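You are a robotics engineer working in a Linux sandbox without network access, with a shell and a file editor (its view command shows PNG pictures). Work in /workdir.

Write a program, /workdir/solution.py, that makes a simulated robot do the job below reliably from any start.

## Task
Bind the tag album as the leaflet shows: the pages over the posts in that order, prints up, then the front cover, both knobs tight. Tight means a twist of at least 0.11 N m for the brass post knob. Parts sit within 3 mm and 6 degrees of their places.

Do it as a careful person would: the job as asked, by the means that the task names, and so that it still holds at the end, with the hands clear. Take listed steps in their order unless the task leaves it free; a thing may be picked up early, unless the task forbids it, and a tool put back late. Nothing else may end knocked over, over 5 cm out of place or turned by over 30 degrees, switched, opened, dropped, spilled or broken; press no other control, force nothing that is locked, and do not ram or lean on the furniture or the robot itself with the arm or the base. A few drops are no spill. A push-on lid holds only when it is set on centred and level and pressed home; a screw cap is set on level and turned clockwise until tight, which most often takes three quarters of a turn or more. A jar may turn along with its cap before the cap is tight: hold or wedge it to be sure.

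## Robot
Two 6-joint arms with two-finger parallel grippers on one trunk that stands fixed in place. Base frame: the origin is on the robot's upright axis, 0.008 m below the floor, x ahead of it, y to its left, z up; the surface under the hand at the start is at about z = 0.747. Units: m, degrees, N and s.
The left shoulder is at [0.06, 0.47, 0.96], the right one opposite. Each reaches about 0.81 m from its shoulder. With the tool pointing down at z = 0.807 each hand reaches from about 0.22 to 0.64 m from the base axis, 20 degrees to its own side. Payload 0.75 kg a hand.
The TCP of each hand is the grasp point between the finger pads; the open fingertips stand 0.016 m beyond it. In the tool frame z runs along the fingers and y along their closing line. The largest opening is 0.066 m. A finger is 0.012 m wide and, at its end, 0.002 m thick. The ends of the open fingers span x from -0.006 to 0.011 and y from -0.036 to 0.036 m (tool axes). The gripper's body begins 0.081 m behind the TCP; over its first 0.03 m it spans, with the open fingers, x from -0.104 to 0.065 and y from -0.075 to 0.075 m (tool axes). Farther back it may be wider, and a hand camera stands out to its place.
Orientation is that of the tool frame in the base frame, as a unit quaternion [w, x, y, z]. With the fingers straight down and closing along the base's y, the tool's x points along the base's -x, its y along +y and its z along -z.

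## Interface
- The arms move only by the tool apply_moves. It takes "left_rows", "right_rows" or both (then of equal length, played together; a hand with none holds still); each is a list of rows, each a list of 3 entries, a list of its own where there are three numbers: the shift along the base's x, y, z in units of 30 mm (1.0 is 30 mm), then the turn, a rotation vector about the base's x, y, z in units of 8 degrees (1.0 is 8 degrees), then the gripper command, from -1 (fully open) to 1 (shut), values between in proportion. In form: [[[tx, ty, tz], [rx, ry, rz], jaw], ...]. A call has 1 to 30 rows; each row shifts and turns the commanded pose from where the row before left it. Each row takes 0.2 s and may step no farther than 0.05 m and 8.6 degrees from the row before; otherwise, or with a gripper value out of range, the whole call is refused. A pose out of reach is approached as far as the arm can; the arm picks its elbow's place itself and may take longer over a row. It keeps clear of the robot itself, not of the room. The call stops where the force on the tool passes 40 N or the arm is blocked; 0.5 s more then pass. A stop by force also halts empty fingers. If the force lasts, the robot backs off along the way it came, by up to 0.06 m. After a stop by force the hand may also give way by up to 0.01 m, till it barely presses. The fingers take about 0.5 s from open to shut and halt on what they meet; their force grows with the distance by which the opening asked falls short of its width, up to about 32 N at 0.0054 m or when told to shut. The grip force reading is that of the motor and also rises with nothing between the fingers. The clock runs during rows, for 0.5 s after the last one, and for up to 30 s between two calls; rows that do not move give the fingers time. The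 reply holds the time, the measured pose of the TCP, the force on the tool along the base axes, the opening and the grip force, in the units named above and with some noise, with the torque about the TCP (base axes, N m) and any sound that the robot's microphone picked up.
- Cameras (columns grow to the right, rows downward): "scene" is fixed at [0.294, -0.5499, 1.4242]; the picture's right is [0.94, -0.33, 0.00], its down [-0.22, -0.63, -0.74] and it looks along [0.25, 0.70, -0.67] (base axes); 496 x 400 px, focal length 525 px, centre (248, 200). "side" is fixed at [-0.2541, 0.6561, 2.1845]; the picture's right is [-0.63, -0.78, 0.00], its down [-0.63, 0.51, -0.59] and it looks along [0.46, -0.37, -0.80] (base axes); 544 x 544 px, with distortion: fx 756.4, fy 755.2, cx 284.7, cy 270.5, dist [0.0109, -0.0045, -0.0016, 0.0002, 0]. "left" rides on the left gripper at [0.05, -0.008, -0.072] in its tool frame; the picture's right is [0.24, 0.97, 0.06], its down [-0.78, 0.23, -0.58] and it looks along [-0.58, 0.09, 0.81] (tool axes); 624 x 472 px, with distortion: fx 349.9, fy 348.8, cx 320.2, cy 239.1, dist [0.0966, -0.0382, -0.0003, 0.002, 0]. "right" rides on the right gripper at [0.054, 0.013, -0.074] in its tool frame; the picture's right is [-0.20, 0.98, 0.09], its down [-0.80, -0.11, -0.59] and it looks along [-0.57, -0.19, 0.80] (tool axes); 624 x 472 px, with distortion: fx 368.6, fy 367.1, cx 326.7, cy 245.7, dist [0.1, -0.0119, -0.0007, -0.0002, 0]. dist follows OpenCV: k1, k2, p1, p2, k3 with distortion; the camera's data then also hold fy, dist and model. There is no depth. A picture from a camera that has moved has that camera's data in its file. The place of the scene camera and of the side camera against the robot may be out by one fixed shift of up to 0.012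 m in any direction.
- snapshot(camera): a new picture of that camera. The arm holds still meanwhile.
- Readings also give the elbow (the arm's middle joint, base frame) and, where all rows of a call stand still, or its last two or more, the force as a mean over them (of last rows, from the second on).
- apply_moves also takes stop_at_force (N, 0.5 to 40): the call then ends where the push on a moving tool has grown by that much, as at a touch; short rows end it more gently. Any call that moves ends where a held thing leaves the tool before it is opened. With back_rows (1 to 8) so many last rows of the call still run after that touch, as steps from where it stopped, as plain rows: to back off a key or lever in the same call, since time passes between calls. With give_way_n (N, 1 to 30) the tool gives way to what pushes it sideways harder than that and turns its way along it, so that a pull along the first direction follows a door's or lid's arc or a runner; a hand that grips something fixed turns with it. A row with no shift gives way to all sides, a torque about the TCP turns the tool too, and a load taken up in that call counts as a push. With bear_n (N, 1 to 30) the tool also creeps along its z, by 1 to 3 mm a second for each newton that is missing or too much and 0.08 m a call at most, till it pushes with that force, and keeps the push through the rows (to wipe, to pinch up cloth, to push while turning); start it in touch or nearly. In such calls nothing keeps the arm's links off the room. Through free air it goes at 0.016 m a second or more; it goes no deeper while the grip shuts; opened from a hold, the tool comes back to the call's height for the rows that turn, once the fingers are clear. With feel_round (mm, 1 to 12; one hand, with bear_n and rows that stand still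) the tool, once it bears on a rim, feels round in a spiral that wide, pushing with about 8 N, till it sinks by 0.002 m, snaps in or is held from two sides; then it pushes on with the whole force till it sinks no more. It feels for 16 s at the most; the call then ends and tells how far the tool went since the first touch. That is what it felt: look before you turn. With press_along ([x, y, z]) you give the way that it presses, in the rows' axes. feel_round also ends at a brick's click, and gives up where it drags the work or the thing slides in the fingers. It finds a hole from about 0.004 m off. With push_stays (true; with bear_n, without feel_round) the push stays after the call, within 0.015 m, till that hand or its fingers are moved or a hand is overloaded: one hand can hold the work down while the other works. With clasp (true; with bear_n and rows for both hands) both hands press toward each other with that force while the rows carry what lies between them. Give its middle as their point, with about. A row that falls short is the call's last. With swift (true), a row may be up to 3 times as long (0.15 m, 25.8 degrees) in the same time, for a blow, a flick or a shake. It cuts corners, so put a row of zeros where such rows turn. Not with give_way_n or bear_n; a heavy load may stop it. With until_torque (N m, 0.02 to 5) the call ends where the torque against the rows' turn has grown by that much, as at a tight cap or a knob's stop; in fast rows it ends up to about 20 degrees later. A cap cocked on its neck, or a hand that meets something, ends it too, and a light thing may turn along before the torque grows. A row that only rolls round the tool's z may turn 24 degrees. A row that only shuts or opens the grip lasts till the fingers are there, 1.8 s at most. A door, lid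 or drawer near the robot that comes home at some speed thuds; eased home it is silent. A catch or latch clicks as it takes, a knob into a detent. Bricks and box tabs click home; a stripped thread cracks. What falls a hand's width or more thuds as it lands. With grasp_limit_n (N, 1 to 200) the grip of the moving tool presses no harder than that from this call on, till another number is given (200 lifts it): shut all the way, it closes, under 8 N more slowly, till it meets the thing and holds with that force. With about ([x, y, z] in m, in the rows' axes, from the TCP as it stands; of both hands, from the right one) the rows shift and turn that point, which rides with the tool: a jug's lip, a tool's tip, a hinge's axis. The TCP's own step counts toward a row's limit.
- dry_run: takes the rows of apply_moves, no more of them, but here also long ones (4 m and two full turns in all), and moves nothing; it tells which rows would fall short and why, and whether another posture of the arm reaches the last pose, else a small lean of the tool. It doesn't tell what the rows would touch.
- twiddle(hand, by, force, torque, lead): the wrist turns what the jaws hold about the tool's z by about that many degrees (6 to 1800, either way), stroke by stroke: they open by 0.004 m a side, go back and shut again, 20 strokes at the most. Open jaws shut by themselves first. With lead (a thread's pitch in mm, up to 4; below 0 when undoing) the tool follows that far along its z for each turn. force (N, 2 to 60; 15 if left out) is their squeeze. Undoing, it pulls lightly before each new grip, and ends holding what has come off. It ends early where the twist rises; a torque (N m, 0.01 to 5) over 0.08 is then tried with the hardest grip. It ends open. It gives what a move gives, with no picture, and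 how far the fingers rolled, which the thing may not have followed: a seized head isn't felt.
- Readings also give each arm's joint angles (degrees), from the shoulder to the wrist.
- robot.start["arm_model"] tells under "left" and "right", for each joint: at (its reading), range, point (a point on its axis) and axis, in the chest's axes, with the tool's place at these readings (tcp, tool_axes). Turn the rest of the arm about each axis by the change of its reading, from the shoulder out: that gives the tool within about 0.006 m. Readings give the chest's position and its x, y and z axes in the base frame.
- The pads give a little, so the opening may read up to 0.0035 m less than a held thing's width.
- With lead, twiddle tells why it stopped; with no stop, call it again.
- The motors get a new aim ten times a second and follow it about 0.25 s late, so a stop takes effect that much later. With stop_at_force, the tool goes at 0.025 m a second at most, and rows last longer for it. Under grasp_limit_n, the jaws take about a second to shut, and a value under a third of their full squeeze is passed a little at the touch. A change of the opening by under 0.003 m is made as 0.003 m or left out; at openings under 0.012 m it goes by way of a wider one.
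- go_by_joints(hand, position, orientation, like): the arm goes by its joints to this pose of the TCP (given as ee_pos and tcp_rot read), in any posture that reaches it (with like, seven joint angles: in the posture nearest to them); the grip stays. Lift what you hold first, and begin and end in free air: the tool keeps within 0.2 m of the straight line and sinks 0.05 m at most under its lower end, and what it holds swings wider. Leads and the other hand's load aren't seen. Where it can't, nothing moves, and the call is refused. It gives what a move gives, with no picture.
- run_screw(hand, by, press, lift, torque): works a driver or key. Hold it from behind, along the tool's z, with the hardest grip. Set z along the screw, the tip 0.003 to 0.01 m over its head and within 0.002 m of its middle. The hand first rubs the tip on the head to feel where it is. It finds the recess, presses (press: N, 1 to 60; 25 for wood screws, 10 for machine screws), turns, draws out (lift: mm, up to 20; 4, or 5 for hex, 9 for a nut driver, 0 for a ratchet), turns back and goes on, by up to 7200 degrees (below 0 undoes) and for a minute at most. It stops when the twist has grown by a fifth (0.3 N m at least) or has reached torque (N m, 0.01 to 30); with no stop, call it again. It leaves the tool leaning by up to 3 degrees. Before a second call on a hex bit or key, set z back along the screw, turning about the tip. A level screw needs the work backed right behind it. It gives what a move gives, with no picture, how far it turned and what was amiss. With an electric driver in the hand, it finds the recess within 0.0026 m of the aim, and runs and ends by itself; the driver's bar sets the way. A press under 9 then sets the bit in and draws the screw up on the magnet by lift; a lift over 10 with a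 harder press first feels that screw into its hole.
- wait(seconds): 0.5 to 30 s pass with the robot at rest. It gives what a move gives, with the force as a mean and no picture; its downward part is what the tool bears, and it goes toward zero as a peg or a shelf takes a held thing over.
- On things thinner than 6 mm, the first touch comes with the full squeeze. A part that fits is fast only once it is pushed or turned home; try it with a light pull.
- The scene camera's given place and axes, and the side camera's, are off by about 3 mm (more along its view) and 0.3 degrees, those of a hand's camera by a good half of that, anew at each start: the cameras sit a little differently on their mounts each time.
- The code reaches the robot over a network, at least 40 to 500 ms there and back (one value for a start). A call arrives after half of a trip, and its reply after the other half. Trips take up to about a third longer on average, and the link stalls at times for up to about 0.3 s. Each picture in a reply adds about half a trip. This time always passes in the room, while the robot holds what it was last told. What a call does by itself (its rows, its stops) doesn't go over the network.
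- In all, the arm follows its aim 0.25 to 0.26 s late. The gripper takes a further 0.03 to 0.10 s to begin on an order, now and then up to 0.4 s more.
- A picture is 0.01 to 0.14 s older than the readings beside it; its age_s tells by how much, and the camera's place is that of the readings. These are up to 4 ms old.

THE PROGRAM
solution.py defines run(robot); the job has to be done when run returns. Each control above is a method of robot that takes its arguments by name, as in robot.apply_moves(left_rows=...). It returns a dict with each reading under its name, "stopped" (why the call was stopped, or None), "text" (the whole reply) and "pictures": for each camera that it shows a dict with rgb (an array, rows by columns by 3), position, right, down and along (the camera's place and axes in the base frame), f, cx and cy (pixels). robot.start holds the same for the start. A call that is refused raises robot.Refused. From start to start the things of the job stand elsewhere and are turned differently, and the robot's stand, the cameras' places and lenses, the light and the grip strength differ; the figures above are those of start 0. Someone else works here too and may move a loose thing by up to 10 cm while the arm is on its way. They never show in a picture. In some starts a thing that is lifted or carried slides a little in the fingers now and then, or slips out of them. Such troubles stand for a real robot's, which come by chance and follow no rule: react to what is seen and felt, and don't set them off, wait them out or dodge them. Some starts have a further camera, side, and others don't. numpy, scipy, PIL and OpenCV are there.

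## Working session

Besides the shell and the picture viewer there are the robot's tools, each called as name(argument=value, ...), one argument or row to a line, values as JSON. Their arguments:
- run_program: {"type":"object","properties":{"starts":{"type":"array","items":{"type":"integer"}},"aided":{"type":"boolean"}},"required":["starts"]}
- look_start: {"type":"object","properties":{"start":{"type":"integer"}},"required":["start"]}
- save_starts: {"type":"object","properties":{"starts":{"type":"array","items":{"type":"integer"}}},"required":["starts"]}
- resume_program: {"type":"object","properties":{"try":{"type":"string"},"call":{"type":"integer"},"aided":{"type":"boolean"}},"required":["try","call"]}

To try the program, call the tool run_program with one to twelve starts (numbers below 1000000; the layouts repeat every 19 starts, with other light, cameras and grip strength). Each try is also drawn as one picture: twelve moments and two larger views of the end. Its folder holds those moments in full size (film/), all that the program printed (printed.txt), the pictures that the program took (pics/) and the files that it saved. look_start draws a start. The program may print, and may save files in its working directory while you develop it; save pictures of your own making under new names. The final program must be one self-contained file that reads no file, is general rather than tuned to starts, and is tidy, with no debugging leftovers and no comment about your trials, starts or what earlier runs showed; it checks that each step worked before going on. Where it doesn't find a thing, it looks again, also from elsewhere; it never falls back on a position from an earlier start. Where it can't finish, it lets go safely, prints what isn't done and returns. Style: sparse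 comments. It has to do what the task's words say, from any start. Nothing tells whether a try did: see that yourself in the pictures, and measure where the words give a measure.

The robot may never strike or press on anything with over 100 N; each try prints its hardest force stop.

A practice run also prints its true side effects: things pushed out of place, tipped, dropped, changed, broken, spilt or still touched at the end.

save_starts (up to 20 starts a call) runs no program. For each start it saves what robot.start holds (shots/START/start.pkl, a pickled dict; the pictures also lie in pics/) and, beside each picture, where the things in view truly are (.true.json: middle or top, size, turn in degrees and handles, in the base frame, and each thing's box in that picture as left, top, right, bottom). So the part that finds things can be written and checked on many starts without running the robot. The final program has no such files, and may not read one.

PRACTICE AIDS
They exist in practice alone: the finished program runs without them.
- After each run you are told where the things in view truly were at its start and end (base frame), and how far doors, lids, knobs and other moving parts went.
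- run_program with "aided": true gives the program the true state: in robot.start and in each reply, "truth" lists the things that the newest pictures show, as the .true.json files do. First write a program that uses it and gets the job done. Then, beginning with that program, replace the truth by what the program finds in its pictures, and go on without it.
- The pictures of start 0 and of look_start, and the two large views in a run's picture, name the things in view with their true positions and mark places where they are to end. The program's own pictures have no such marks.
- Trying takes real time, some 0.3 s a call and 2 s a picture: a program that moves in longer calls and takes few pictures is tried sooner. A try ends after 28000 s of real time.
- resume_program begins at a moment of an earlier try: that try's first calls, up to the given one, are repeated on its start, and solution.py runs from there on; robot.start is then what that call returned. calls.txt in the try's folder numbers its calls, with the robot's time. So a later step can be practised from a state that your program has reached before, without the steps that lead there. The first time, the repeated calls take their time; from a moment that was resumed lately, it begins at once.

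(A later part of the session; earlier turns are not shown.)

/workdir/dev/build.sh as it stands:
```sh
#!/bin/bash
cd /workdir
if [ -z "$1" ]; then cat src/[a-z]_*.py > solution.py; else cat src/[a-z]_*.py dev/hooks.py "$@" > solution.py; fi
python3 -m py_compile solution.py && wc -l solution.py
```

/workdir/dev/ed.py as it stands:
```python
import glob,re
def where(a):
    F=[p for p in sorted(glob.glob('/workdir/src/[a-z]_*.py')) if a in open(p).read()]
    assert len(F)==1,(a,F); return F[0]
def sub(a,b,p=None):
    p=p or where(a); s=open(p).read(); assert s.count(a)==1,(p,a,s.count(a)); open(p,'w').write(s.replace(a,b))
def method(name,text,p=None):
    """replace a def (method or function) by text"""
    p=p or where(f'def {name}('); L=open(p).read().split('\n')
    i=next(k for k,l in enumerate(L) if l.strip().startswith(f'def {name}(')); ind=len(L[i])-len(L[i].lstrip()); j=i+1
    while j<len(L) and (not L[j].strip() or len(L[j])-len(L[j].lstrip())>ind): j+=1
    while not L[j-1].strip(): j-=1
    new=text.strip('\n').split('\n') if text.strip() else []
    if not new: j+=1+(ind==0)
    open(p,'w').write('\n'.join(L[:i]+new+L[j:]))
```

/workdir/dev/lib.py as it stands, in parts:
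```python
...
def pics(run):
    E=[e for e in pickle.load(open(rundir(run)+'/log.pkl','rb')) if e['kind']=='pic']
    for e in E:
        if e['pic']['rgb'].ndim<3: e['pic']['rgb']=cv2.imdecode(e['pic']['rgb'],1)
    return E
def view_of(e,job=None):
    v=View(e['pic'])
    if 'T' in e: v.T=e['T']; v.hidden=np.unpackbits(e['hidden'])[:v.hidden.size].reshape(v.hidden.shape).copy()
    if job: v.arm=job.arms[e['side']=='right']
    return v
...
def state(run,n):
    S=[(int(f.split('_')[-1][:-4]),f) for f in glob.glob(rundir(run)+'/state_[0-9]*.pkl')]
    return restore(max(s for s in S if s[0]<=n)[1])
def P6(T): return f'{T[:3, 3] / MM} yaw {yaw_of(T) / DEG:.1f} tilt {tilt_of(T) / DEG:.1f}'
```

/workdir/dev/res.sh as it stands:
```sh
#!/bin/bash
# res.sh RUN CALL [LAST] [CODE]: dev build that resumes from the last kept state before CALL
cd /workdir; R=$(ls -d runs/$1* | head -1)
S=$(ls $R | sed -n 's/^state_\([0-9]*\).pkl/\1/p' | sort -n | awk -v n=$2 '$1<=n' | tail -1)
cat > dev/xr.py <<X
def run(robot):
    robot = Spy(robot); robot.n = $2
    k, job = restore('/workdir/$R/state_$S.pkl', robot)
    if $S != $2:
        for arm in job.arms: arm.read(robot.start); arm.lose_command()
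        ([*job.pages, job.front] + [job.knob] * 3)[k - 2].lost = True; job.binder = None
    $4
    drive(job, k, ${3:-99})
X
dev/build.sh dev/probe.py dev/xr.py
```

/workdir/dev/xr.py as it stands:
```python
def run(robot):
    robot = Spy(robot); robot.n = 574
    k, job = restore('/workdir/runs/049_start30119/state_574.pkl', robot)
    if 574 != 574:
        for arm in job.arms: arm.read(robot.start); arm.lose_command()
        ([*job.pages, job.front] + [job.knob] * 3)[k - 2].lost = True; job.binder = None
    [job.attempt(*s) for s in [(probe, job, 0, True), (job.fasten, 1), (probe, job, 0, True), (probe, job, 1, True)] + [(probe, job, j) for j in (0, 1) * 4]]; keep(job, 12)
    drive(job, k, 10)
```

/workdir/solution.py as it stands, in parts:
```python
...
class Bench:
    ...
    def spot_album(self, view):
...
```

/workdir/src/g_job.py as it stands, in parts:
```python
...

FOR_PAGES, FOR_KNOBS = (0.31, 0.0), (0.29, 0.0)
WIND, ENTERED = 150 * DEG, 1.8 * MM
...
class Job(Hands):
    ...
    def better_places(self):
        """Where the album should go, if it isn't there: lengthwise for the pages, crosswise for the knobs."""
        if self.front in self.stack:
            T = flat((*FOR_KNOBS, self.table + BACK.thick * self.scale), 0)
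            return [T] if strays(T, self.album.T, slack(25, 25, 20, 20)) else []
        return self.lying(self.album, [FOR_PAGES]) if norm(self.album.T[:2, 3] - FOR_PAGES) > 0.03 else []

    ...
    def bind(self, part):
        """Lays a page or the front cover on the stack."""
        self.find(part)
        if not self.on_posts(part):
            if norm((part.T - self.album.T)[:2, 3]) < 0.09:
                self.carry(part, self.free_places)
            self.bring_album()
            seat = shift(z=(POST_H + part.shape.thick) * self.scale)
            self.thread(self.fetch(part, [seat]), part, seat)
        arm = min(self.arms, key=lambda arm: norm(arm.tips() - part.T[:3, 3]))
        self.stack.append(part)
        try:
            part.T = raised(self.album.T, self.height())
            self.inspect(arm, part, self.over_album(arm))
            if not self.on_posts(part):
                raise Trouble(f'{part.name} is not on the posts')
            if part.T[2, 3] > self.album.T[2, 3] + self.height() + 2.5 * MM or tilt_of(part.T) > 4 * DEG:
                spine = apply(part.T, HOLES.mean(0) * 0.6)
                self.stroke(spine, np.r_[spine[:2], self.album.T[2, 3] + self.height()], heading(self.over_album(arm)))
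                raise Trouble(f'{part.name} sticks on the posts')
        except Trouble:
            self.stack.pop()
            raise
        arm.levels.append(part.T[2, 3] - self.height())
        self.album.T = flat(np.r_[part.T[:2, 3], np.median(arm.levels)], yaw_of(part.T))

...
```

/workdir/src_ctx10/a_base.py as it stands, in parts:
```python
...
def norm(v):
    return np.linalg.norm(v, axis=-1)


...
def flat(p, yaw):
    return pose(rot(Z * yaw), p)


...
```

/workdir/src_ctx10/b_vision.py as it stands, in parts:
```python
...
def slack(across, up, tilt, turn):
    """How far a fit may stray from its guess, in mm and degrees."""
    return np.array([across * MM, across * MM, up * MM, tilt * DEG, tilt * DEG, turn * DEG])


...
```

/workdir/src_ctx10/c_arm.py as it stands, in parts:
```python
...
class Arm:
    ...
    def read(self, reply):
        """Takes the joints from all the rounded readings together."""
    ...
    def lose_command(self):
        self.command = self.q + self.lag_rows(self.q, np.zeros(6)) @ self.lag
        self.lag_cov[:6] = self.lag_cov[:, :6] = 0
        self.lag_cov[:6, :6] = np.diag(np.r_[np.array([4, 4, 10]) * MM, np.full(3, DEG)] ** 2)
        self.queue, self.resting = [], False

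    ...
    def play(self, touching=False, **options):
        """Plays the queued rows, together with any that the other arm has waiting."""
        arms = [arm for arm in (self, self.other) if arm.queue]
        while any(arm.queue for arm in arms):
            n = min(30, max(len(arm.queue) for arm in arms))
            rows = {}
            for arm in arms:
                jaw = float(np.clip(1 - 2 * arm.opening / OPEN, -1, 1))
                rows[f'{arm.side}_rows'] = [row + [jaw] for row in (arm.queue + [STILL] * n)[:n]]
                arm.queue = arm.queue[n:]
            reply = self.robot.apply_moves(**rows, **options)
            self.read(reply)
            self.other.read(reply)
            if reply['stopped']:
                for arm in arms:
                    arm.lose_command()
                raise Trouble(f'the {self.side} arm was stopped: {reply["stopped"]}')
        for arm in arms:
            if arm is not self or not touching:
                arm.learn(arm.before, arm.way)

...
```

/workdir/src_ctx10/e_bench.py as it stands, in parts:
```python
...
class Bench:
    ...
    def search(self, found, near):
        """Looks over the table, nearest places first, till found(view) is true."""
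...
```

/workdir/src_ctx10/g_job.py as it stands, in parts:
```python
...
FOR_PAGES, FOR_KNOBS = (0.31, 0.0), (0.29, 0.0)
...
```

View /workdir/v/b.png

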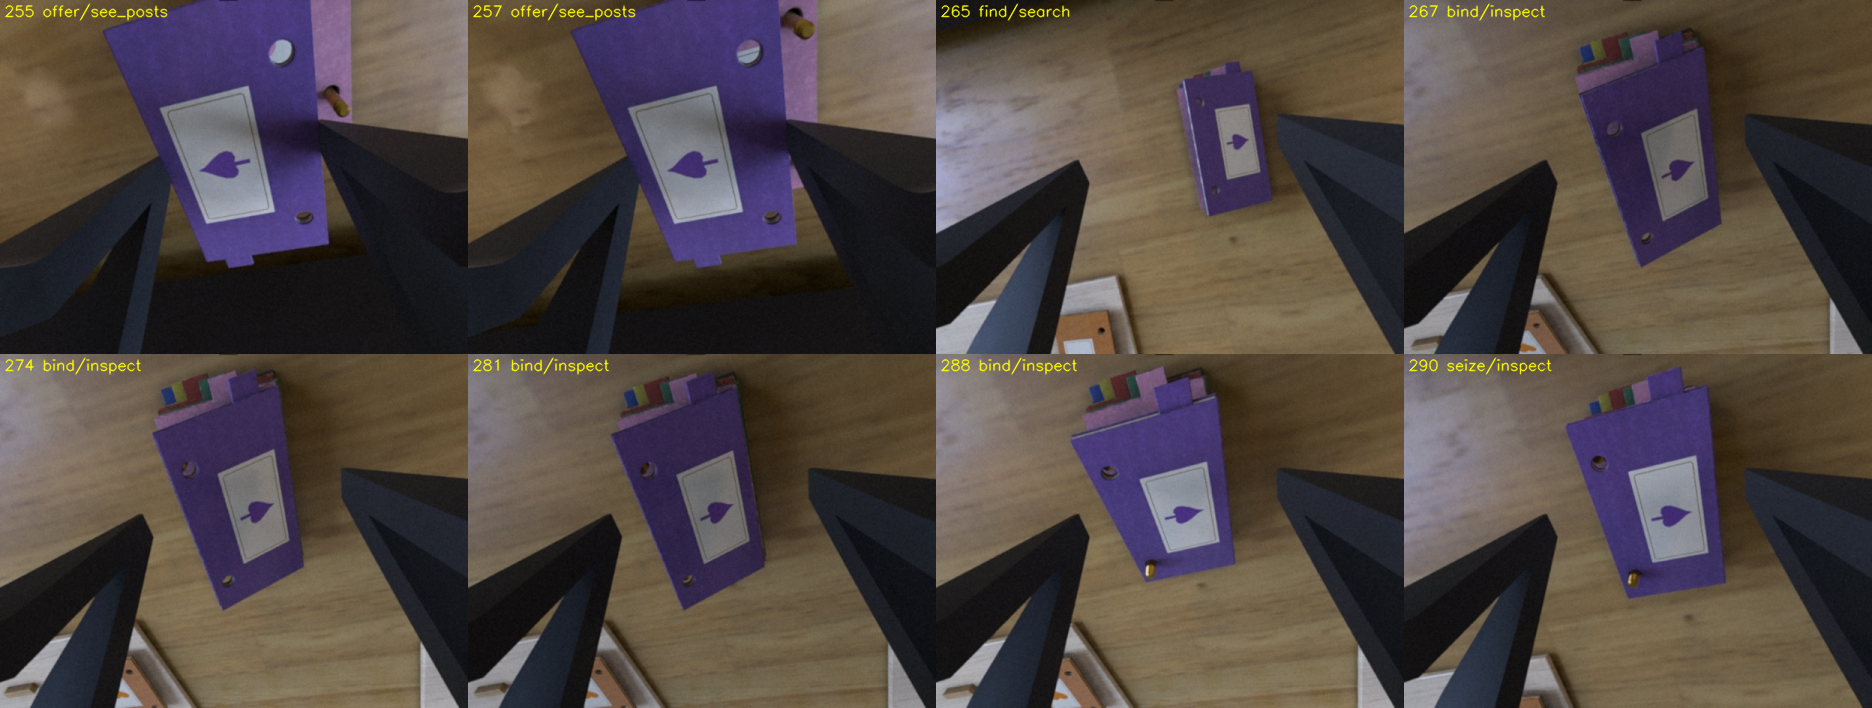

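View /workdir/v/c.png

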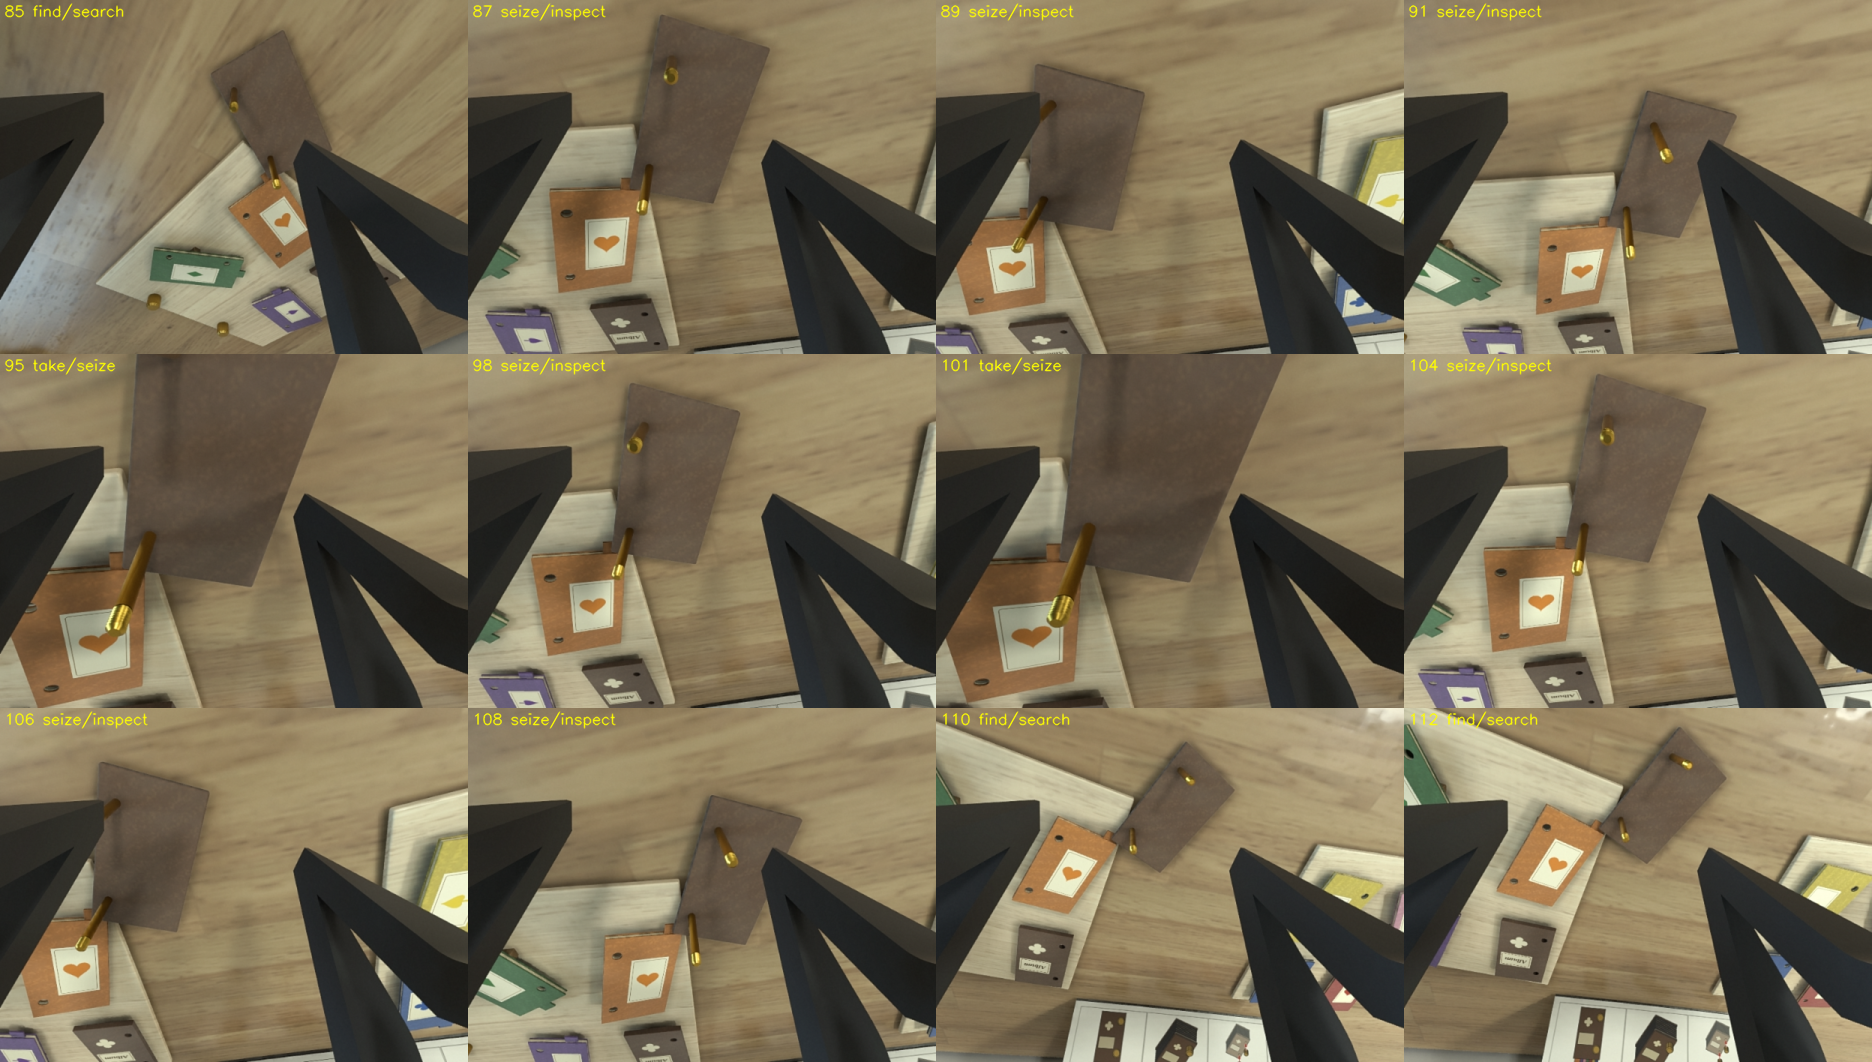

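```bash
cd /workdir && sed -n '/^def slack/,/^def find_prints/p' src/b_vision.py | head -150; sed -n '/^class BrassFit/,/^def knob_at/p' src/b_vision.py | head -70; grep -n "def seen" -A22 src/d_scene.py; cat dev/lib.py | head -40; tail -25 dev/t72.py
```

```text
def slack(across, up, tilt, turn):
    """How far a fit may stray from its guess, in mm and degrees."""
    return np.array([across * MM, across * MM, up * MM, tilt * DEG, tilt * DEG, turn * DEG])


FREE = slack(20, 20, 15, 15)


class View:
    def __init__(self, pic):
        self.rgb = np.ascontiguousarray(pic['rgb'])
        self.img = cv2.GaussianBlur(self.rgb.astype(np.float32), (0, 0), 0.6)
        self.size = np.array(self.rgb.shape[1::-1])
        self.f = np.array([pic['f'], pic.get('fy', pic['f'])])
        self.c = np.array([pic['cx'], pic['cy']]) - 0.5
        self.dist = np.array(pic.get('dist', np.zeros(5)), float)
        self.K = np.array([[self.f[0], 0, self.c[0]], [0, self.f[1], self.c[1]], [0, 0, 1]])
        axes = Rotation.from_matrix(np.c_[pic['right'], pic['down'], pic['along']]).as_matrix()
        self.T = pose(axes, pic['position'])
        self.hidden = np.zeros(self.rgb.shape[:2], np.uint8)
        r, g, b = cv2.split(self.img + 3)
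        self.brass = np.maximum(1 - b / np.minimum((r + g) / 2, 1.35 * np.minimum(r, g)), 0.1)

    def pix(self, P):
        """Pixels of points that are given in the camera's frame."""
        n = np.clip(P[..., :2] / np.maximum(P[..., 2:], 1e-4), -20, 20)
        x, y = n[..., 0], n[..., 1]
        r = np.minimum(x * x + y * y, 1.6)
        k1, k2, p1, p2, k3 = self.dist
        bend = np.stack([2 * p1 * x * y + p2 * (r + 2 * x * x), p1 * (r + 2 * y * y) + 2 * p2 * x * y], -1)
        return (n * (1 + r * (k1 + r * (k2 + r * k3)))[..., None] + bend) * self.f + self.c

    def rays(self, uv):
        n = cv2.undistortPoints(np.asarray(uv, float).reshape(-1, 1, 2), self.K, self.dist)[:, 0]
        return np.c_[n, np.ones(len(n))]

    def sample(self, uv, img=None):
        img = self.img if img is None else img
        grid = uv.reshape(uv.shape[0], -1, 2).astype(np.float32)
        got = cv2.remap(img, grid, None, cv2.INTER_LINEAR, borderMode=cv2.BORDER_REPLICATE)
        return got.reshape(uv.shape[:-1] + img.shape[2:])

    def shows(self, uv, hidden=None):
        inside = np.all((uv > 3) & (uv < self.size - 4), -1)
        ij = np.clip(np.rint(uv), 0, self.size - 1).astype(int)
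        return inside & ((self.hidden if hidden is None else hidden)[ij[..., 1], ij[..., 0]] == 0)

    def blot(self, mask, P, margin):
        hull = cv2.convexHull(np.rint(self.pix(P)).astype(np.int32))
        cv2.fillConvexPoly(mask, hull, 1)
        cv2.polylines(mask, [hull], True, 1, 2 * int(margin) + 1)


def tint(rgb):
    """Two colour ratios that shade leaves alone, and the log brightness."""
    L = np.log(np.asarray(rgb, np.float32) + 8)
    return np.stack([L[..., 0] - L[..., 1], (L[..., 0] + L[..., 1]) / 2 - L[..., 2], L.mean(-1)], -1)


def hue(tone):
    return np.arctan2(tone[..., 1], tone[..., 0])


def likeness(rgb, colour):
    a, b = tint(rgb), tint(colour)
    spread = 0.08 + 0.15 * norm(b[..., :2])
    d = (norm(a[..., :2] - b[..., :2]) / spread) ** 2 + ((a[..., 2] - b[..., 2]) / 0.3) ** 2
    return 1 / (1 + d * d / 4)


def peak(values, at):
    """Sub-sample places of the row maxima next to the given indices."""
    rows = np.arange(len(values))
    at = np.clip(at, 1, values.shape[1] - 2)
    for _ in range(2):
        step = np.argmax([values[rows, at], values[rows, at - 1], values[rows, at + 1]], 0)
        at = np.clip(at + np.array([0, -1, 1])[step], 1, values.shape[1] - 2)
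    a, b, c = values[rows, at - 1], values[rows, at], values[rows, at + 1]
    return at + np.clip((a - c) / np.minimum(2 * (a - 2 * b + c), -1e-9), -0.5, 0.5)


def seek_edges(view, uv, normal, reach, colour):
    """How far along each normal the colour ends, and how clearly."""
    step = max(0.5, reach / 12)
    t = np.arange(-int(reach / step) - 5, int(reach / step) + 6) * step
    line = uv[:, None] + t[:, None] * normal[:, None]
    side = normal[:, None, ::-1] * [1.3, -1.3]
    profile = (view.sample(line - side) + view.sample(line) + view.sample(line + side)) / 3
    slope = norm(gaussian_filter1d(profile, 1.2, axis=1, order=1)) / (np.mean(colour) + 20)
    like = likeness(profile, colour)
    inner, outer = np.roll(like, 4, 1), np.roll(like, -4, 1)
    score = slope / (slope + 0.06) * (0.03 + inner) * (1.25 - outer) * view.shows(line)
    score[:, :5] = score[:, -5:] = 0
    at = np.argmax(score / (1 + (t / reach) ** 2), 1)
    return t[0] + peak(slope, at) * step, score[np.arange(len(at)), at]


def edge_rows(view, T, P, N, along):
    """Pixels, picture normals and pose derivatives of edge points."""
    C = apply(T, P)
    uv = view.pix(C)
    D = np.stack([(view.pix(C + T[:3, k] * 1e-5) - uv) / 1e-5 for k in range(3)], -1)
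    normal = unit(np.einsum('nij,nj->ni', D, along))[:, ::-1] * [1, -1]
    G = np.einsum('ni,nij->nj', normal, D)
    sign = np.sign(np.sum(G * N, 1))[:, None]
    return uv, normal * sign, np.c_[G, np.cross(P, G)] * sign


class Fit:
    """A flat part's pose in a camera's frame, fitted to its edges."""

    def __init__(self, view, shape, T, reaches=(14, 8, 5, 3, 2.5), posts=0.0, loose=FREE):
        self.shape, self.T, self.good, self.share = shape, T, False, 0.0
        self.white = self.tint = None
        prior = np.diag(1 / loose ** 2)
        for reach in reaches:
            eye = inv(self.T)[:3, 3]
            hidden = view.hidden
            if posts:
                hidden = hidden.copy()
                for P in post_bodies(0, posts):
                    view.blot(hidden, apply(self.T, P), 3)
            face = view.pix(apply(self.T, shape.face))
            face = face[view.shows(face, hidden)]
            if eye[2] < 8 * MM or len(face) < 6:
                return
            self.colour = np.median(view.sample(face), 0)
            P, N = shape.P.copy(), shape.N
            walled = (shape.kind != PRINT) & (np.sum((eye - P) * N, 1) > 0)
            trust = np.where(walled & (shape.layered | (shape.kind == BORE)), 0.3, 1.0)
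            if not shape.layered:
                P[walled & (shape.kind == RIM), 2] = -shape.thick
            uv, normal, J = edge_rows(view, self.T, P, N, np.cross(Z, N))
            seen = view.shows(uv, hidden)
            if reach > 6:
                seen &= shape.kind != BORE
            if seen.sum() < 25:
                return
            J, kind = J[seen], shape.kind[seen]
            gap, clear = seek_edges(view, uv[seen], normal[seen], reach, self.colour)
            weight = trust[seen] * np.minimum(clear / 0.25, 1)
            back, d = untwist(inv(self.T) @ T), np.zeros(6)
            for width in (1, 0.6, 0.35, 0.25):
                w = weight / (1 + ((gap - J @ d) / (reach * width)) ** 2) ** 2 * (2.5 / reach) ** 2
                self.info = J.T @ (J * w[:, None])
                d = np.linalg.solve(self.info + prior, J.T @ (w * gap) + prior @ back)
            self.T = self.T @ twist(d)
        hit = (np.abs(gap - J @ d) < 1.2) & (clear > 0.08)
        self.share = hit.mean()
        shares = [hit[kind == k].mean() for k in (RIM, PRINT) if np.sum(kind == k) > 12]
class BrassFit:
    """The pose of brass bodies in the base frame, fitted to their outlines along with a swell for the blur."""

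    def __init__(self, views, bodies, T, loose, reaches=(12, 8, 5, 3, 3), above=-np.inf):
        self.T, self.above = T, above
        prior = np.diag(1 / np.r_[loose, 0.5] ** 2)
        for reach in reaches:
            rows = [self.edges(view, body, reach) for view in views for body in bodies]
            J, gap, drop, seen = (np.concatenate(column) for column in zip(*rows))
            back, d = np.r_[untwist(inv(self.T) @ T), 0], np.zeros(7)
            for width in (1, 0.6, 0.35, 0.3):
                w = seen * np.clip(drop / 0.25, 0, 1) ** 2 / (1 + ((gap - J @ d) / (reach * width)) ** 2) ** 2 / reach
                d = np.linalg.solve(J.T @ (J * w[:, None]) + prior, J.T @ (w * gap) + prior @ back)
            self.T = self.T @ twist(d[:6])
        hit = seen & (np.abs(gap - J @ d) < 1.3) & (drop > 0.07)
        hits, shown = (x.reshape(len(views), len(bodies), -1).sum((0, 2)) for x in (hit, seen))
        self.hits, self.share = hits, hits.sum() / max(shown.sum(), 1)
        self.good = hits.min() >= 12 and self.share > 0.4 and abs(d[6]) < 2.5

    def edges(self, view, body, reach):
        T = inv(view.T) @ self.T
        P, N, along = silhouette(view, T, body)
        uv, normal, J = edge_rows(view, T, P, N, along)
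        t = np.arange(-reach - 2, reach + 2.1, 0.5)
        line = uv[:, None] + t[:, None] * normal[:, None]
        brass = view.sample(line, view.brass)
        drop = -7 * gaussian_filter1d(brass, 1.5, axis=1, order=1) * view.shows(line)
        drop *= np.clip(np.roll(brass, 4, 1) * 5 - 1.6, 0.2, 1)
        at = np.argmax(drop / (1 + (t / reach) ** 2), 1)
        seen = view.shows(uv) & (apply(T, body)[:, 2].min() > 0.01) & (P[:, 2] > self.above)
        return np.c_[J, np.ones(len(J))], t[0] + peak(drop, at) * 0.5, drop[np.arange(len(at)), at], seen


def brass_spots(view):
    """Rays, in the base frame, to the middles of small brass-coloured patches, with the patches' sizes."""
    spots = []
    for level in (0.8, 0.72, 0.64, 0.56, 0.48, 0.4):
        _, _, stats, middles = cv2.connectedComponentsWithStats(np.uint8((view.brass > level) & (view.hidden == 0)))
        for area, uv in zip(stats[1:, cv2.CC_STAT_AREA], middles[1:]):
            if 20 < area < 5000:
                spots = [s for s in spots if norm(s[0] - uv) > 4] + [(uv, area)]
    spots.sort(key=lambda s: -s[1])
    return [(view.T[:3, :3] @ view.rays(uv)[0], area / view.f[0] ** 2) for uv, area in spots[:40]]


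def brass_share(view, P):
    """How much of the patch that these points span is brass-coloured."""
    mask = np.zeros_like(view.hidden)
    view.blot(mask, apply(inv(view.T), P), 0)
    return np.sum((view.brass > 0.5) & (mask > view.hidden)) / max(mask.sum(), 1)


def knob_at(middle, axis):
52:    def seen(self, view, T):
53-        return scaled(inv(view.T) @ T, 1 / self.scale)
54-
55-    def resting(self, view, fit):
56-        """The level pose that suits a fit best."""
57-        T, L, d = self.placed(view, fit), fit_weights(fit), np.zeros(6)
58-        d[LEVEL] = np.linalg.lstsq(L[:, LEVEL], L @ untwist(inv(levelled(T)) @ T), rcond=None)[0]
59-        return levelled(T) @ twist(d)
60-
61-    def note(self, arm, view, fits):
62-        """Adds the parts in a picture to the calibration."""
63-        for fit in fits:
64-            T = self.placed(view, fit)
65-            if fit.share < 0.75 or tilt_of(T) > 12 * DEG:
66-                continue
67-            same = [p for p in self.parts if p.shape is fit.shape and (p.shape is FRONT or p.unlike(fit.tint) < 0.17)
68-                    and norm(p.T[:2, 3] - T[:2, 3]) < 0.06 and abs(wrap(yaw_of(p.T) - yaw_of(T))) < 15 * DEG]
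69-            if not same:
70-                same = [Part(fit.shape, levelled(T))]
71-                self.parts += same
72-            same[0].tints.append(fit.tint)
73-            self.sightings.append((arm, arm.q, same[0], fit.T, fit_weights(fit)))
74-        self.adjust()
import pickle,sys,time,json,glob
sys.path.insert(0,'/workdir/dev')
from sheet import sheet
for _f in sorted(glob.glob('/workdir/src/[a-z]_*.py')): exec(compile(open(_f).read(),_f,'exec'))
np.set_printoptions(precision=2,suppress=True,linewidth=220)
U=slack(1,1,1,1)
def draw(im,view,T,P,col=(0,255,255),k=1):
    for u in (view.pix(apply(T,P))+.5)*k-.5:
        if np.abs(u).max()<5000: cv2.circle(im,tuple(np.rint(u*16).astype(int)),12,col,-1,cv2.LINE_AA,4)
def truth(s):
    T={}
    for f in glob.glob(f'/workdir/shots/{s}/pics/*.true.json'):
        for t in json.load(open(f))['things']: T[(t['name'],tuple(t['centre']))]=t
    return list(T.values())
def rundir(run): return glob.glob(f'/workdir/runs/{run}*')[0]
def pics(run):
    E=[e for e in pickle.load(open(rundir(run)+'/log.pkl','rb')) if e['kind']=='pic']
    for e in E:
        if e['pic']['rgb'].ndim<3: e['pic']['rgb']=cv2.imdecode(e['pic']['rgb'],1)
    return E
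def view_of(e,job=None):
    v=View(e['pic'])
    if 'T' in e: v.T=e['T']; v.hidden=np.unpackbits(e['hidden'])[:v.hidden.size].reshape(v.hidden.shape).copy()
    if job: v.arm=job.arms[e['side']=='right']
    return v
def restore(path):
    u=pickle.Unpickler(open(path,'rb')); u.persistent_load=lambda k:None if k=='robot' else globals()[k]
    g=u.load(); return g[1] if isinstance(g,tuple) else g
def state(run,n):
    S=[(int(f.split('_')[-1][:-4]),f) for f in glob.glob(rundir(run)+'/state_[0-9]*.pkl')]
    return restore(max(s for s in S if s[0]<=n)[1])
def P6(T): return f'{T[:3, 3] / MM} yaw {yaw_of(T) / DEG:.1f} tilt {tilt_of(T) / DEG:.1f}'
exec(open('/workdir/dev/lib.py').read())
job=state('036_start1011',310); arm=job.arms[1]; print(arm.range.T/DEG, arm.wrist)
L=pickle.load(open(rundir('038_start1011')+'/log.pkl','rb'))
for m in L:
    if m['kind']=='apply_moves' and 349<=m['n']<=356: print(m['n'],m['r']['right_joint angles'],m['r']['text'][:150].replace('\n',' '))
for x,y in ((.28,-.15),(.28,-.22),(.28,-.29),(.31,-.15),(.31,-.22)):
    out=np.array([x,y,0])-arm.shoulder; rad=np.arctan2(out[1],out[0])/DEG
    for yaw in (rad,70,90):
        for lean in (45,35):
            r=[]
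            for T in (tips_at([x,y,job.table+.005],yaw*DEG,lean*DEG),tips_at([x,y,job.table+.005],(yaw-180)*DEG,-lean*DEG)):
                try: r+=[arm.can(T),np.round(arm.solve(T)/DEG), np.round(apply(T,arm.wrist),3)]
                except Trouble: r+=['x']
            print(x,y,round(yaw),lean,*r[:5])
```

```bash
cd /workdir && python3 - <<'E'
exec(open('/workdir/dev/ed.py').read())
sub("FOR_PAGES, FOR_KNOBS = (0.31, 0.0), (0.29, 0.0)","WORKPLACE = (0.31, 0.0)")
sub("flat((*FOR_KNOBS,","flat((*WORKPLACE,")
sub("slack(25, 25, 20, 20)","slack(22, 25, 20, 11)")
sub("[FOR_PAGES]) if norm(self.album.T[:2, 3] - FOR_PAGES)","[WORKPLACE]) if norm(self.album.T[:2, 3] - WORKPLACE)")
sub('''        arms = [arm for arm in (self, self.other) if arm.queue]
''','''        arms, short = [arm for arm in (self, self.other) if arm.queue], []
''')
sub('''            self.other.read(reply)
''','''            self.other.read(reply)
            short += [arm for arm in arms if f'{arm.side} hand out of reach' in reply['text']]
''')
sub('''            if arm is not self or not touching:
''','''            if arm in short:
                arm.lose_command()
            elif arm is not self or not touching:
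''')
E
python3 - <<'E'
import pickle,glob,re,collections
for f in sorted(glob.glob('/workdir/runs/05[6]*/log.pkl')+glob.glob('/workdir/runs/044*/log.pkl')):
    L=[e for e in pickle.load(open(f,'rb')) if e['kind']=='apply_moves' and 'out of reach' in e['r']['text']]
    print(f[14:-8],[(e['n'],re.search(r'\(row \d+: (.{0,32}).*?short by ([\d.]+) m and ([\d.]+)',e['r']['text']).groups()) for e in L][:5],len(L))
E
dev/res.sh 056_start35002 260 7 "job.arms[1].load = job.pages[5]; job.arms[1].held = inv(job.arms[1].at()) @ raised(job.album.T, 0.05); job.arms[1].opening = 0; job.free_hands()"
```

```text
044_start30101 [] 0
044_start30102 [] 0
044_start30103 [] 0
044_start30104 [] 0
044_start30105 [] 0
044_start30106 [] 0
044_start30107 [] 0
044_start30108 [] 0
056_start35001 [] 0
056_start35002 [] 0
056_start35003 [(1228, ("the arm would meet the robot's b", '0.003', '0.0')), (1229, ("the arm would meet the robot's b", '0.013', '2.0')), (1230, ("the arm would meet the robot's b", '0.003', '0.0'))] 3
056_start35004 [(1265, ("the arm would meet the robot's b", '0.006', '0.0'))] 1
056_start35005 [] 0
056_start35006 [] 0
2012 solution.py
```

resume_program(
  try="056_start35002",
  call=260,
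  aided=true,
)

```text
start 35002: the program ran to its end; ended at 521 s after 65 calls; force stops 0; side effects: none; picture: runs/057_start35002/film.png
truly, at the start (base frame, m): album back cover middle [0.515, -0.041, 0.764], turned 46.0 degrees; blue album page middle [0.625, 0.159, 0.758], turned 74.0 degrees; yellow album page middle [0.612, -0.149, 0.757], turned 94.0 degrees; red album page middle [0.617, 0.269, 0.758], turned 111.0 degrees; green album page middle [0.616, -0.25, 0.757], turned 123.0 degrees; pink album page middle [0.496, 0.153, 0.758], turned 75.0 degrees; purple album page middle [0.486, -0.252, 0.757], turned -82.0 degrees; orange album page middle [0.48, -0.156, 0.757], turned -91.0 degrees; album front cover middle [0.493, 0.251, 0.758], turned -56.0 degrees; brass post knob middle [0.587, -0.326, 0.754], turned 51.0 degrees; brass post knob middle [0.509, -0.349, 0.754], turned -73.0 degrees; page board middle [0.552, 0.207, 0.748], turned -85.0 degrees; cover board middle [0.55, -0.239, 0.747], turned -87.0 degrees
truly, at the end (base frame, m): album back cover middle [0.302, -0.019, 0.764], turned 90.0 degrees; blue album page middle [0.299, -0.02, 0.747], turned 90.0 degrees; yellow album page middle [0.298, -0.019, 0.751], turned 90.0 degrees; red album page middle [0.298, -0.019, 0.756], turned 90.0 degrees; green album page middle [0.299, -0.018, 0.76], turned 89.0 degrees; pink album page middle [0.298, -0.018, 0.764], turned 90.0 degrees; purple album page middle [0.297, -0.02, 0.769], turned 90.0 degrees; orange album page middle [0.48, -0.156, 0.757], turned -91.0 degrees; album front cover middle [0.493, 0.251, 0.758], turned -56.0 degrees; brass post knob middle [0.587, -0.326, 0.754], turned 51.0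 degrees; brass post knob middle [0.509, -0.349, 0.754], turned -73.0 degrees; page board middle [0.552, 0.207, 0.748], turned -85.0 degrees; cover board middle [0.55, -0.239, 0.747], turned -87.0 degrees
272 TROUBLE the purple page sticks on the posts ['drive', 'attempt', 'bind']
279 TROUBLE the purple page sticks on the posts ['drive', 'attempt', 'bind']
286 TROUBLE the purple page sticks on the posts ['drive', 'attempt', 'bind']
288 TROUBLE the purple page is not on the posts ['drive', 'attempt', 'bind']
293 TROUBLE the purple page cannot be taken where it lies ['attempt', 'bind', 'carry']
304 TROUBLE the purple page cannot be taken where it lies ['attempt', 'bind', 'carry']
315 TROUBLE the purple page cannot be taken where it lies ['attempt', 'bind', 'carry']
323 TROUBLE the purple page has moved ['carry', 'take', 'seize']
325 DONE
```

```bash
cd /workdir && cp final_v1.py solution.py && awk '$1>=286' runs/057_start35002/trace.txt | cut -c1-170 | grep -v "^=="; sed -n '/self.share = hit.mean()/,/^def /p' src/b_vision.py | head -20; cat > dev/t94.py <<'E'
exec(open('/workdir/dev/lib.py').read())
job=state('056_start35005',50); s=job.scale
for e in pics('056_start35005'):
    if e['n']<48: continue
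    t=[x for x in e['truth'] if 'back' in x['name']]
    if not t: continue
    v=view_of(e,job); job.album.T=e['album']; t0=time.time()
    T=job.spot_album(v)
    print(e['n'],e['side'][0],t[0]['box'],T is not None and P6(T),'%.1fs'%(time.time()-t0))
E
python3 dev/t94.py
```

```text
286 TROUBLE the purple page sticks on the posts ['drive', 'attempt', 'bind']
   288 spot right the purple page [307.72 -14.15 781.48] yaw 88.6 tilt 26.5 [([0.301, -0.014, 0.78], 89.0, 27)]
288 TROUBLE the purple page is not on the posts ['drive', 'attempt', 'bind']
   290 aim calls 0 [ 0.02 -0.12 -0.14]
   291 swing miss 7.3 z 784.8 True
293 TROUBLE the purple page cannot be taken where it lies ['attempt', 'bind', 'carry']
   296 spot left the purple page False [([0.3, -0.018, 0.78], 90.0, 27)]
   298 spot left the purple page [306.08 -17.24 781.88] yaw 89.0 tilt 27.2 [([0.3, -0.018, 0.78], 90.0, 27)]
   301 aim calls 0 [ 0.29 -0.82 -0.16]
   302 swing miss 6.8 z 784.7 True
304 TROUBLE the purple page cannot be taken where it lies ['attempt', 'bind', 'carry']
   307 spot left the purple page False [([0.298, -0.017, 0.78], 89.0, 27)]
   309 spot left the purple page [304.1  -16.56 780.89] yaw 88.0 tilt 27.0 [([0.298, -0.017, 0.78], 89.0, 27)]
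   312 aim calls 0 [-0.16  0.84 -0.02]
   313 swing miss 7.6 z 784.5 True
315 TROUBLE the purple page cannot be taken where it lies ['attempt', 'bind', 'carry']
   318 spot left the purple page False [([0.297, -0.02, 0.769], 90.0, 0)]
   320 spot left the purple page [303.13 -19.59 769.86] yaw 89.6 tilt 0.0 [([0.297, -0.02, 0.769], 90.0, 0)]
   323 spot right the purple page [303.9  -20.48 769.54] yaw 89.7 tilt 0.0 [([0.297, -0.02, 0.769], 90.0, 0)]
323 TROUBLE the purple page has moved ['carry', 'take', 'seize']
   325 spot right the purple page [303.86 -20.57 769.72] yaw 89.7 tilt 0.0 [([0.297, -0.02, 0.769], 90.0, 0)]
325 DONE
        self.share = hit.mean()
        shares = [hit[kind == k].mean() for k in (RIM, PRINT) if np.sum(kind == k) > 12]
        self.good = hit.sum() >= 40 and self.share > 0.6 and min(shares, default=0) > 0.45
        if shape.label is not None:
            white = view.pix(apply(self.T, shape.white))
            white = white[view.shows(white, hidden)]
            if len(white) > 5:
                self.white = np.median(view.sample(white), 0)
                self.tint = tint(self.colour * 200 / (self.white + 1)) - tint([200, 200, 200])
                self.good &= norm(self.tint[:2]) > 0.11 if shape.layered else self.tint[2] < -0.2


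def quads(channel, least):Traceback (most recent call last):
  File "/workdir/dev/t94.py", line 9, in <module>
    print(e['n'],e['side'][0],t[0]['box'],T is not None and P6(T),'%.1fs'%(time.time()-t0))
                              ~~~~^^^^^^^
KeyError: 'box'
```

```bash
cd /workdir && python3 - <<'E'
exec(open('/workdir/dev/ed.py').read())
sub("HOLES.mean(0) * 0.6)","HOLES.mean(0) * 0.88 * self.scale)")
E
sed -i "s/,t\[0\]\['box'\]//" dev/t94.py; python3 dev/t94.py; dev/res.sh 056_start35002 260 7 "job.arms[1].load = job.pages[5]; job.arms[1].held = inv(job.arms[1].at()) @ raised(job.album.T, 0.05); job.arms[1].opening = 0; job.free_hands()"
```

```text
52 l False 0.1s
54 l False 0.1s
56 l False 0.1s
58 l False 0.0s
60 l False 0.0s
62 l False 0.0s
65 r False 0.0s
67 r False 0.0s
69 l False 0.0s
71 r False 0.0s
73 l False 0.0s
75 l False 0.0s
77 r False 0.1s
79 l False 0.0s
81 r False 0.0s
83 r False 0.0s
85 l [390.76  36.7  737.11] yaw 65.0 tilt 0.0 0.0s
87 l False 0.2s
89 l False 0.0s
91 l [390.57  39.47 737.11] yaw 63.2 tilt 0.0 0.0s
95 l False 0.0s
98 l [392.73  35.83 737.11] yaw 65.0 tilt 0.0 0.0s
101 l False 0.1s
104 l False 0.1s
106 l False 0.1s
108 l False 0.0s
110 l False 0.1s
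112 l False 0.1s
114 l [394.1   41.52 737.11] yaw 59.4 tilt 0.0 0.0s
116 l [392.33  34.97 737.11] yaw 66.1 tilt 0.0 0.0s
119 l False 0.0s
122 l False 0.1s
124 l False 0.0s
126 l False 0.1s
2012 solution.py
```

resume_program(
  try="056_start35002",
  call=260,
  aided=true,
)

```text
start 35002: the program ran to its end; ended at 557 s after 94 calls; force stops 0; side effects: none; picture: runs/058_start35002/film.png
truly, at the start (base frame, m): album back cover middle [0.515, -0.041, 0.764], turned 46.0 degrees; blue album page middle [0.625, 0.159, 0.758], turned 74.0 degrees; yellow album page middle [0.612, -0.149, 0.757], turned 94.0 degrees; red album page middle [0.617, 0.269, 0.758], turned 111.0 degrees; green album page middle [0.616, -0.25, 0.757], turned 123.0 degrees; pink album page middle [0.496, 0.153, 0.758], turned 75.0 degrees; purple album page middle [0.486, -0.252, 0.757], turned -82.0 degrees; orange album page middle [0.48, -0.156, 0.757], turned -91.0 degrees; album front cover middle [0.493, 0.251, 0.758], turned -56.0 degrees; brass post knob middle [0.587, -0.326, 0.754], turned 51.0 degrees; brass post knob middle [0.509, -0.349, 0.754], turned -73.0 degrees; page board middle [0.552, 0.207, 0.748], turned -85.0 degrees; cover board middle [0.55, -0.239, 0.747], turned -87.0 degrees
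truly, at the end (base frame, m): album back cover middle [0.307, -0.005, 0.764], turned 90.0 degrees; blue album page middle [0.303, -0.006, 0.747], turned 90.0 degrees; yellow album page middle [0.302, -0.005, 0.751], turned 90.0 degrees; red album page middle [0.302, -0.006, 0.756], turned 90.0 degrees; green album page middle [0.303, -0.004, 0.76], turned 90.0 degrees; pink album page middle [0.303, -0.005, 0.764], turned 90.0 degrees; purple album page middle [0.304, -0.005, 0.769], turned 90.0 degrees; orange album page middle [0.48, -0.156, 0.757], turned -91.0 degrees; album front cover middle [0.493, 0.251, 0.758], turned -56.0 degrees; brass post knob middle [0.587, -0.326, 0.754], turned 51.0 degrees; brass post knob middle [0.509, -0.349, 0.754], turned -73.0 degrees; page board middle [0.552, 0.207, 0.748], turned -85.0 degrees; cover board middle [0.55, -0.239, 0.747], turned -87.0 degrees
285 TROUBLE the right arm was stopped: stopped in row 17 (right hand): the held th ['go', 'follow', 'play']
294 TROUBLE the purple page cannot be taken where it lies ['attempt', 'bind', 'carry']
301 TROUBLE the purple page cannot be taken where it lies ['attempt', 'bind', 'carry']
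354 DONE
```

```bash
cd /workdir && cp final_v1.py solution.py; head -42 runs/058_start35002/trace.txt | cut -c1-170 | grep -v "^=="; echo; head -6 runs/057_start35002/trace.txt | cut -c1-170
```

```text
   264 in_hand True 0.0517 [ 0.33  0.33 14.82] up [-1.13  0.33] [ 279.85 -152.95  814.03] yaw -90.4 tilt 2.6 [([0.282, -0.153, 0.812], -90.0, 2)]
   266 swing miss -1.5 z 763.1 True
   267 swing miss -0.9 z 749.5 True
   268 swing miss 5.7 z 741.9 True
   273 spot right the purple page [ 279.95 -151.69  743.91] yaw -90.1 tilt 0.0 [([0.282, -0.151, 0.742], -90.0, 0)]
   275 spot right the back cover [309.29  -6.53 744.77] yaw 90.2 tilt 0.0 [([0.306, -0.005, 0.764], 91.0, 0)]
   277 spot right the purple page [ 279.47 -151.63  744.  ] yaw -90.1 tilt 0.0 [([0.282, -0.151, 0.742], -90.0, 0)]
   280 aim calls 1 [ 0.2  -0.44  0.26]
   281 spot right the purple page [ 279.55 -151.59  743.74] yaw -90.1 tilt 0.0 [([0.282, -0.151, 0.742], -90.0, 0)]
   282 swing miss 2.4 z 740.2 True
   285 !! stopped in row 17 (right hand): the held thing left the tool; the commanded pose is now th []
285 TROUBLE the right arm was stopped: stopped in row 17 (right hand): the held th ['go', 'follow', 'play']
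   289 spot right the purple page [280.81 -55.14 771.73] yaw 26.6 tilt 38.2 [([0.276, -0.051, 0.773], 27.0, 38)]
   291 aim calls 0 [0.39 0.5  0.32]
   292 swing miss 10.7 z 778.4 True
294 TROUBLE the purple page cannot be taken where it lies ['attempt', 'bind', 'carry']
   296 spot right the purple page [281.67 -54.9  770.88] yaw 23.5 tilt 36.6 [([0.277, -0.05, 0.772], 24.0, 36)]
   298 aim calls 0 [0.78 1.58 0.03]
   299 swing miss -1.4 z 765.4 True
301 TROUBLE the purple page cannot be taken where it lies ['attempt', 'bind', 'carry']
   303 spot right the purple page [ 238.35 -136.84  742.98] yaw 23.4 tilt 0.0 [([0.235, -0.133, 0.742], 24.0, 0)]
   305 spot right the purple page [ 238.39 -136.93  743.76] yaw 23.2 tilt 0.0 [([0.235, -0.133, 0.742], 24.0, 0)]
   309 aim calls 2 [ 0.71 -0.74  0.37]
   310 spot right the purple page [ 238.58 -137.14  743.99] yaw 23.3 tilt 0.0 [([0.235, -0.133, 0.742], 24.0, 0)]
   311 swing miss 3.2 z 741.3 True
   315 in_hand True 0.053 [-35.76  -4.46  17.65] up [-7.21  0.54] [ 276.58 -146.09  814.32] yaw 82.6 tilt 0.8 [([0.271, -0.145, 0.813], 83.0, 0)]
   317 swing miss -2.7 z 759.8 True
   318 swing miss -2.0 z 746.5 True
   319 swing miss 6.0 z 740.6 True
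   324 spot right the back cover [310.02  -4.65 744.69] yaw 89.7 tilt 0.0 [([0.306, -0.003, 0.764], 90.0, 0)]
   326 spot right the purple page [ 280.29 -150.02  743.6 ] yaw 90.4 tilt 0.0 [([0.274, -0.149, 0.742], 91.0, 0)]
   332 aim calls 4 [0.63 0.24 0.33]
   333 spot right the purple page [ 279.86 -149.63  743.52] yaw 90.4 tilt 0.0 [([0.274, -0.149, 0.742], 91.0, 0)]
   334 swing miss 2.2 z 739.9 True
   339 in_hand True 0.0517 [-0.94  0.1  11.9 ] up [ 0.84 -0.46] [309.81  21.59 804.98] yaw 89.8 tilt 0.8 [([0.303, 0.022, 0.804], 90.0, 0)]
   341 in_hand True 0.0517 [-0.94  0.1  11.89] up [ 0.83 -0.47] [277.33  23.51 801.53] yaw 89.7 tilt 0.5 [([0.27, 0.024, 0.8], 90.0, 1)]
   341 posts calls 5 [309.1   -4.02 744.59] yaw 89.7 tilt 0.0 (array([41, 34]), 0.72) [([0.306, -0.003, 0.764], 90.0, 0)]
   343 aim calls 1 [-0.77  0.36 -0.36]
   344 swing miss 0.0 z 791.8
   347 aim calls 3 [-0.19 -0.32 -0.18]
   348 swing miss 1.4 z 782.7 True

== 7 laying the purple page call 263 clock 408.8
   265 spot right the purple page [311.26  -2.04 781.72] yaw 89.3 tilt 27.2 [([0.304, -0.002, 0.78], 90.0, 27)]
   267 spot right the purple page [310.93  -2.2  781.64] yaw 89.3 tilt 27.2 [([0.304, -0.002, 0.78], 90.0, 27)]
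   269 aim calls 0 [ 0.79 -0.37 -0.11]
   270 swing miss 7.5 z 790.2 True
272 TROUBLE the purple page sticks on the posts ['drive', 'attempt', 'bind']
```

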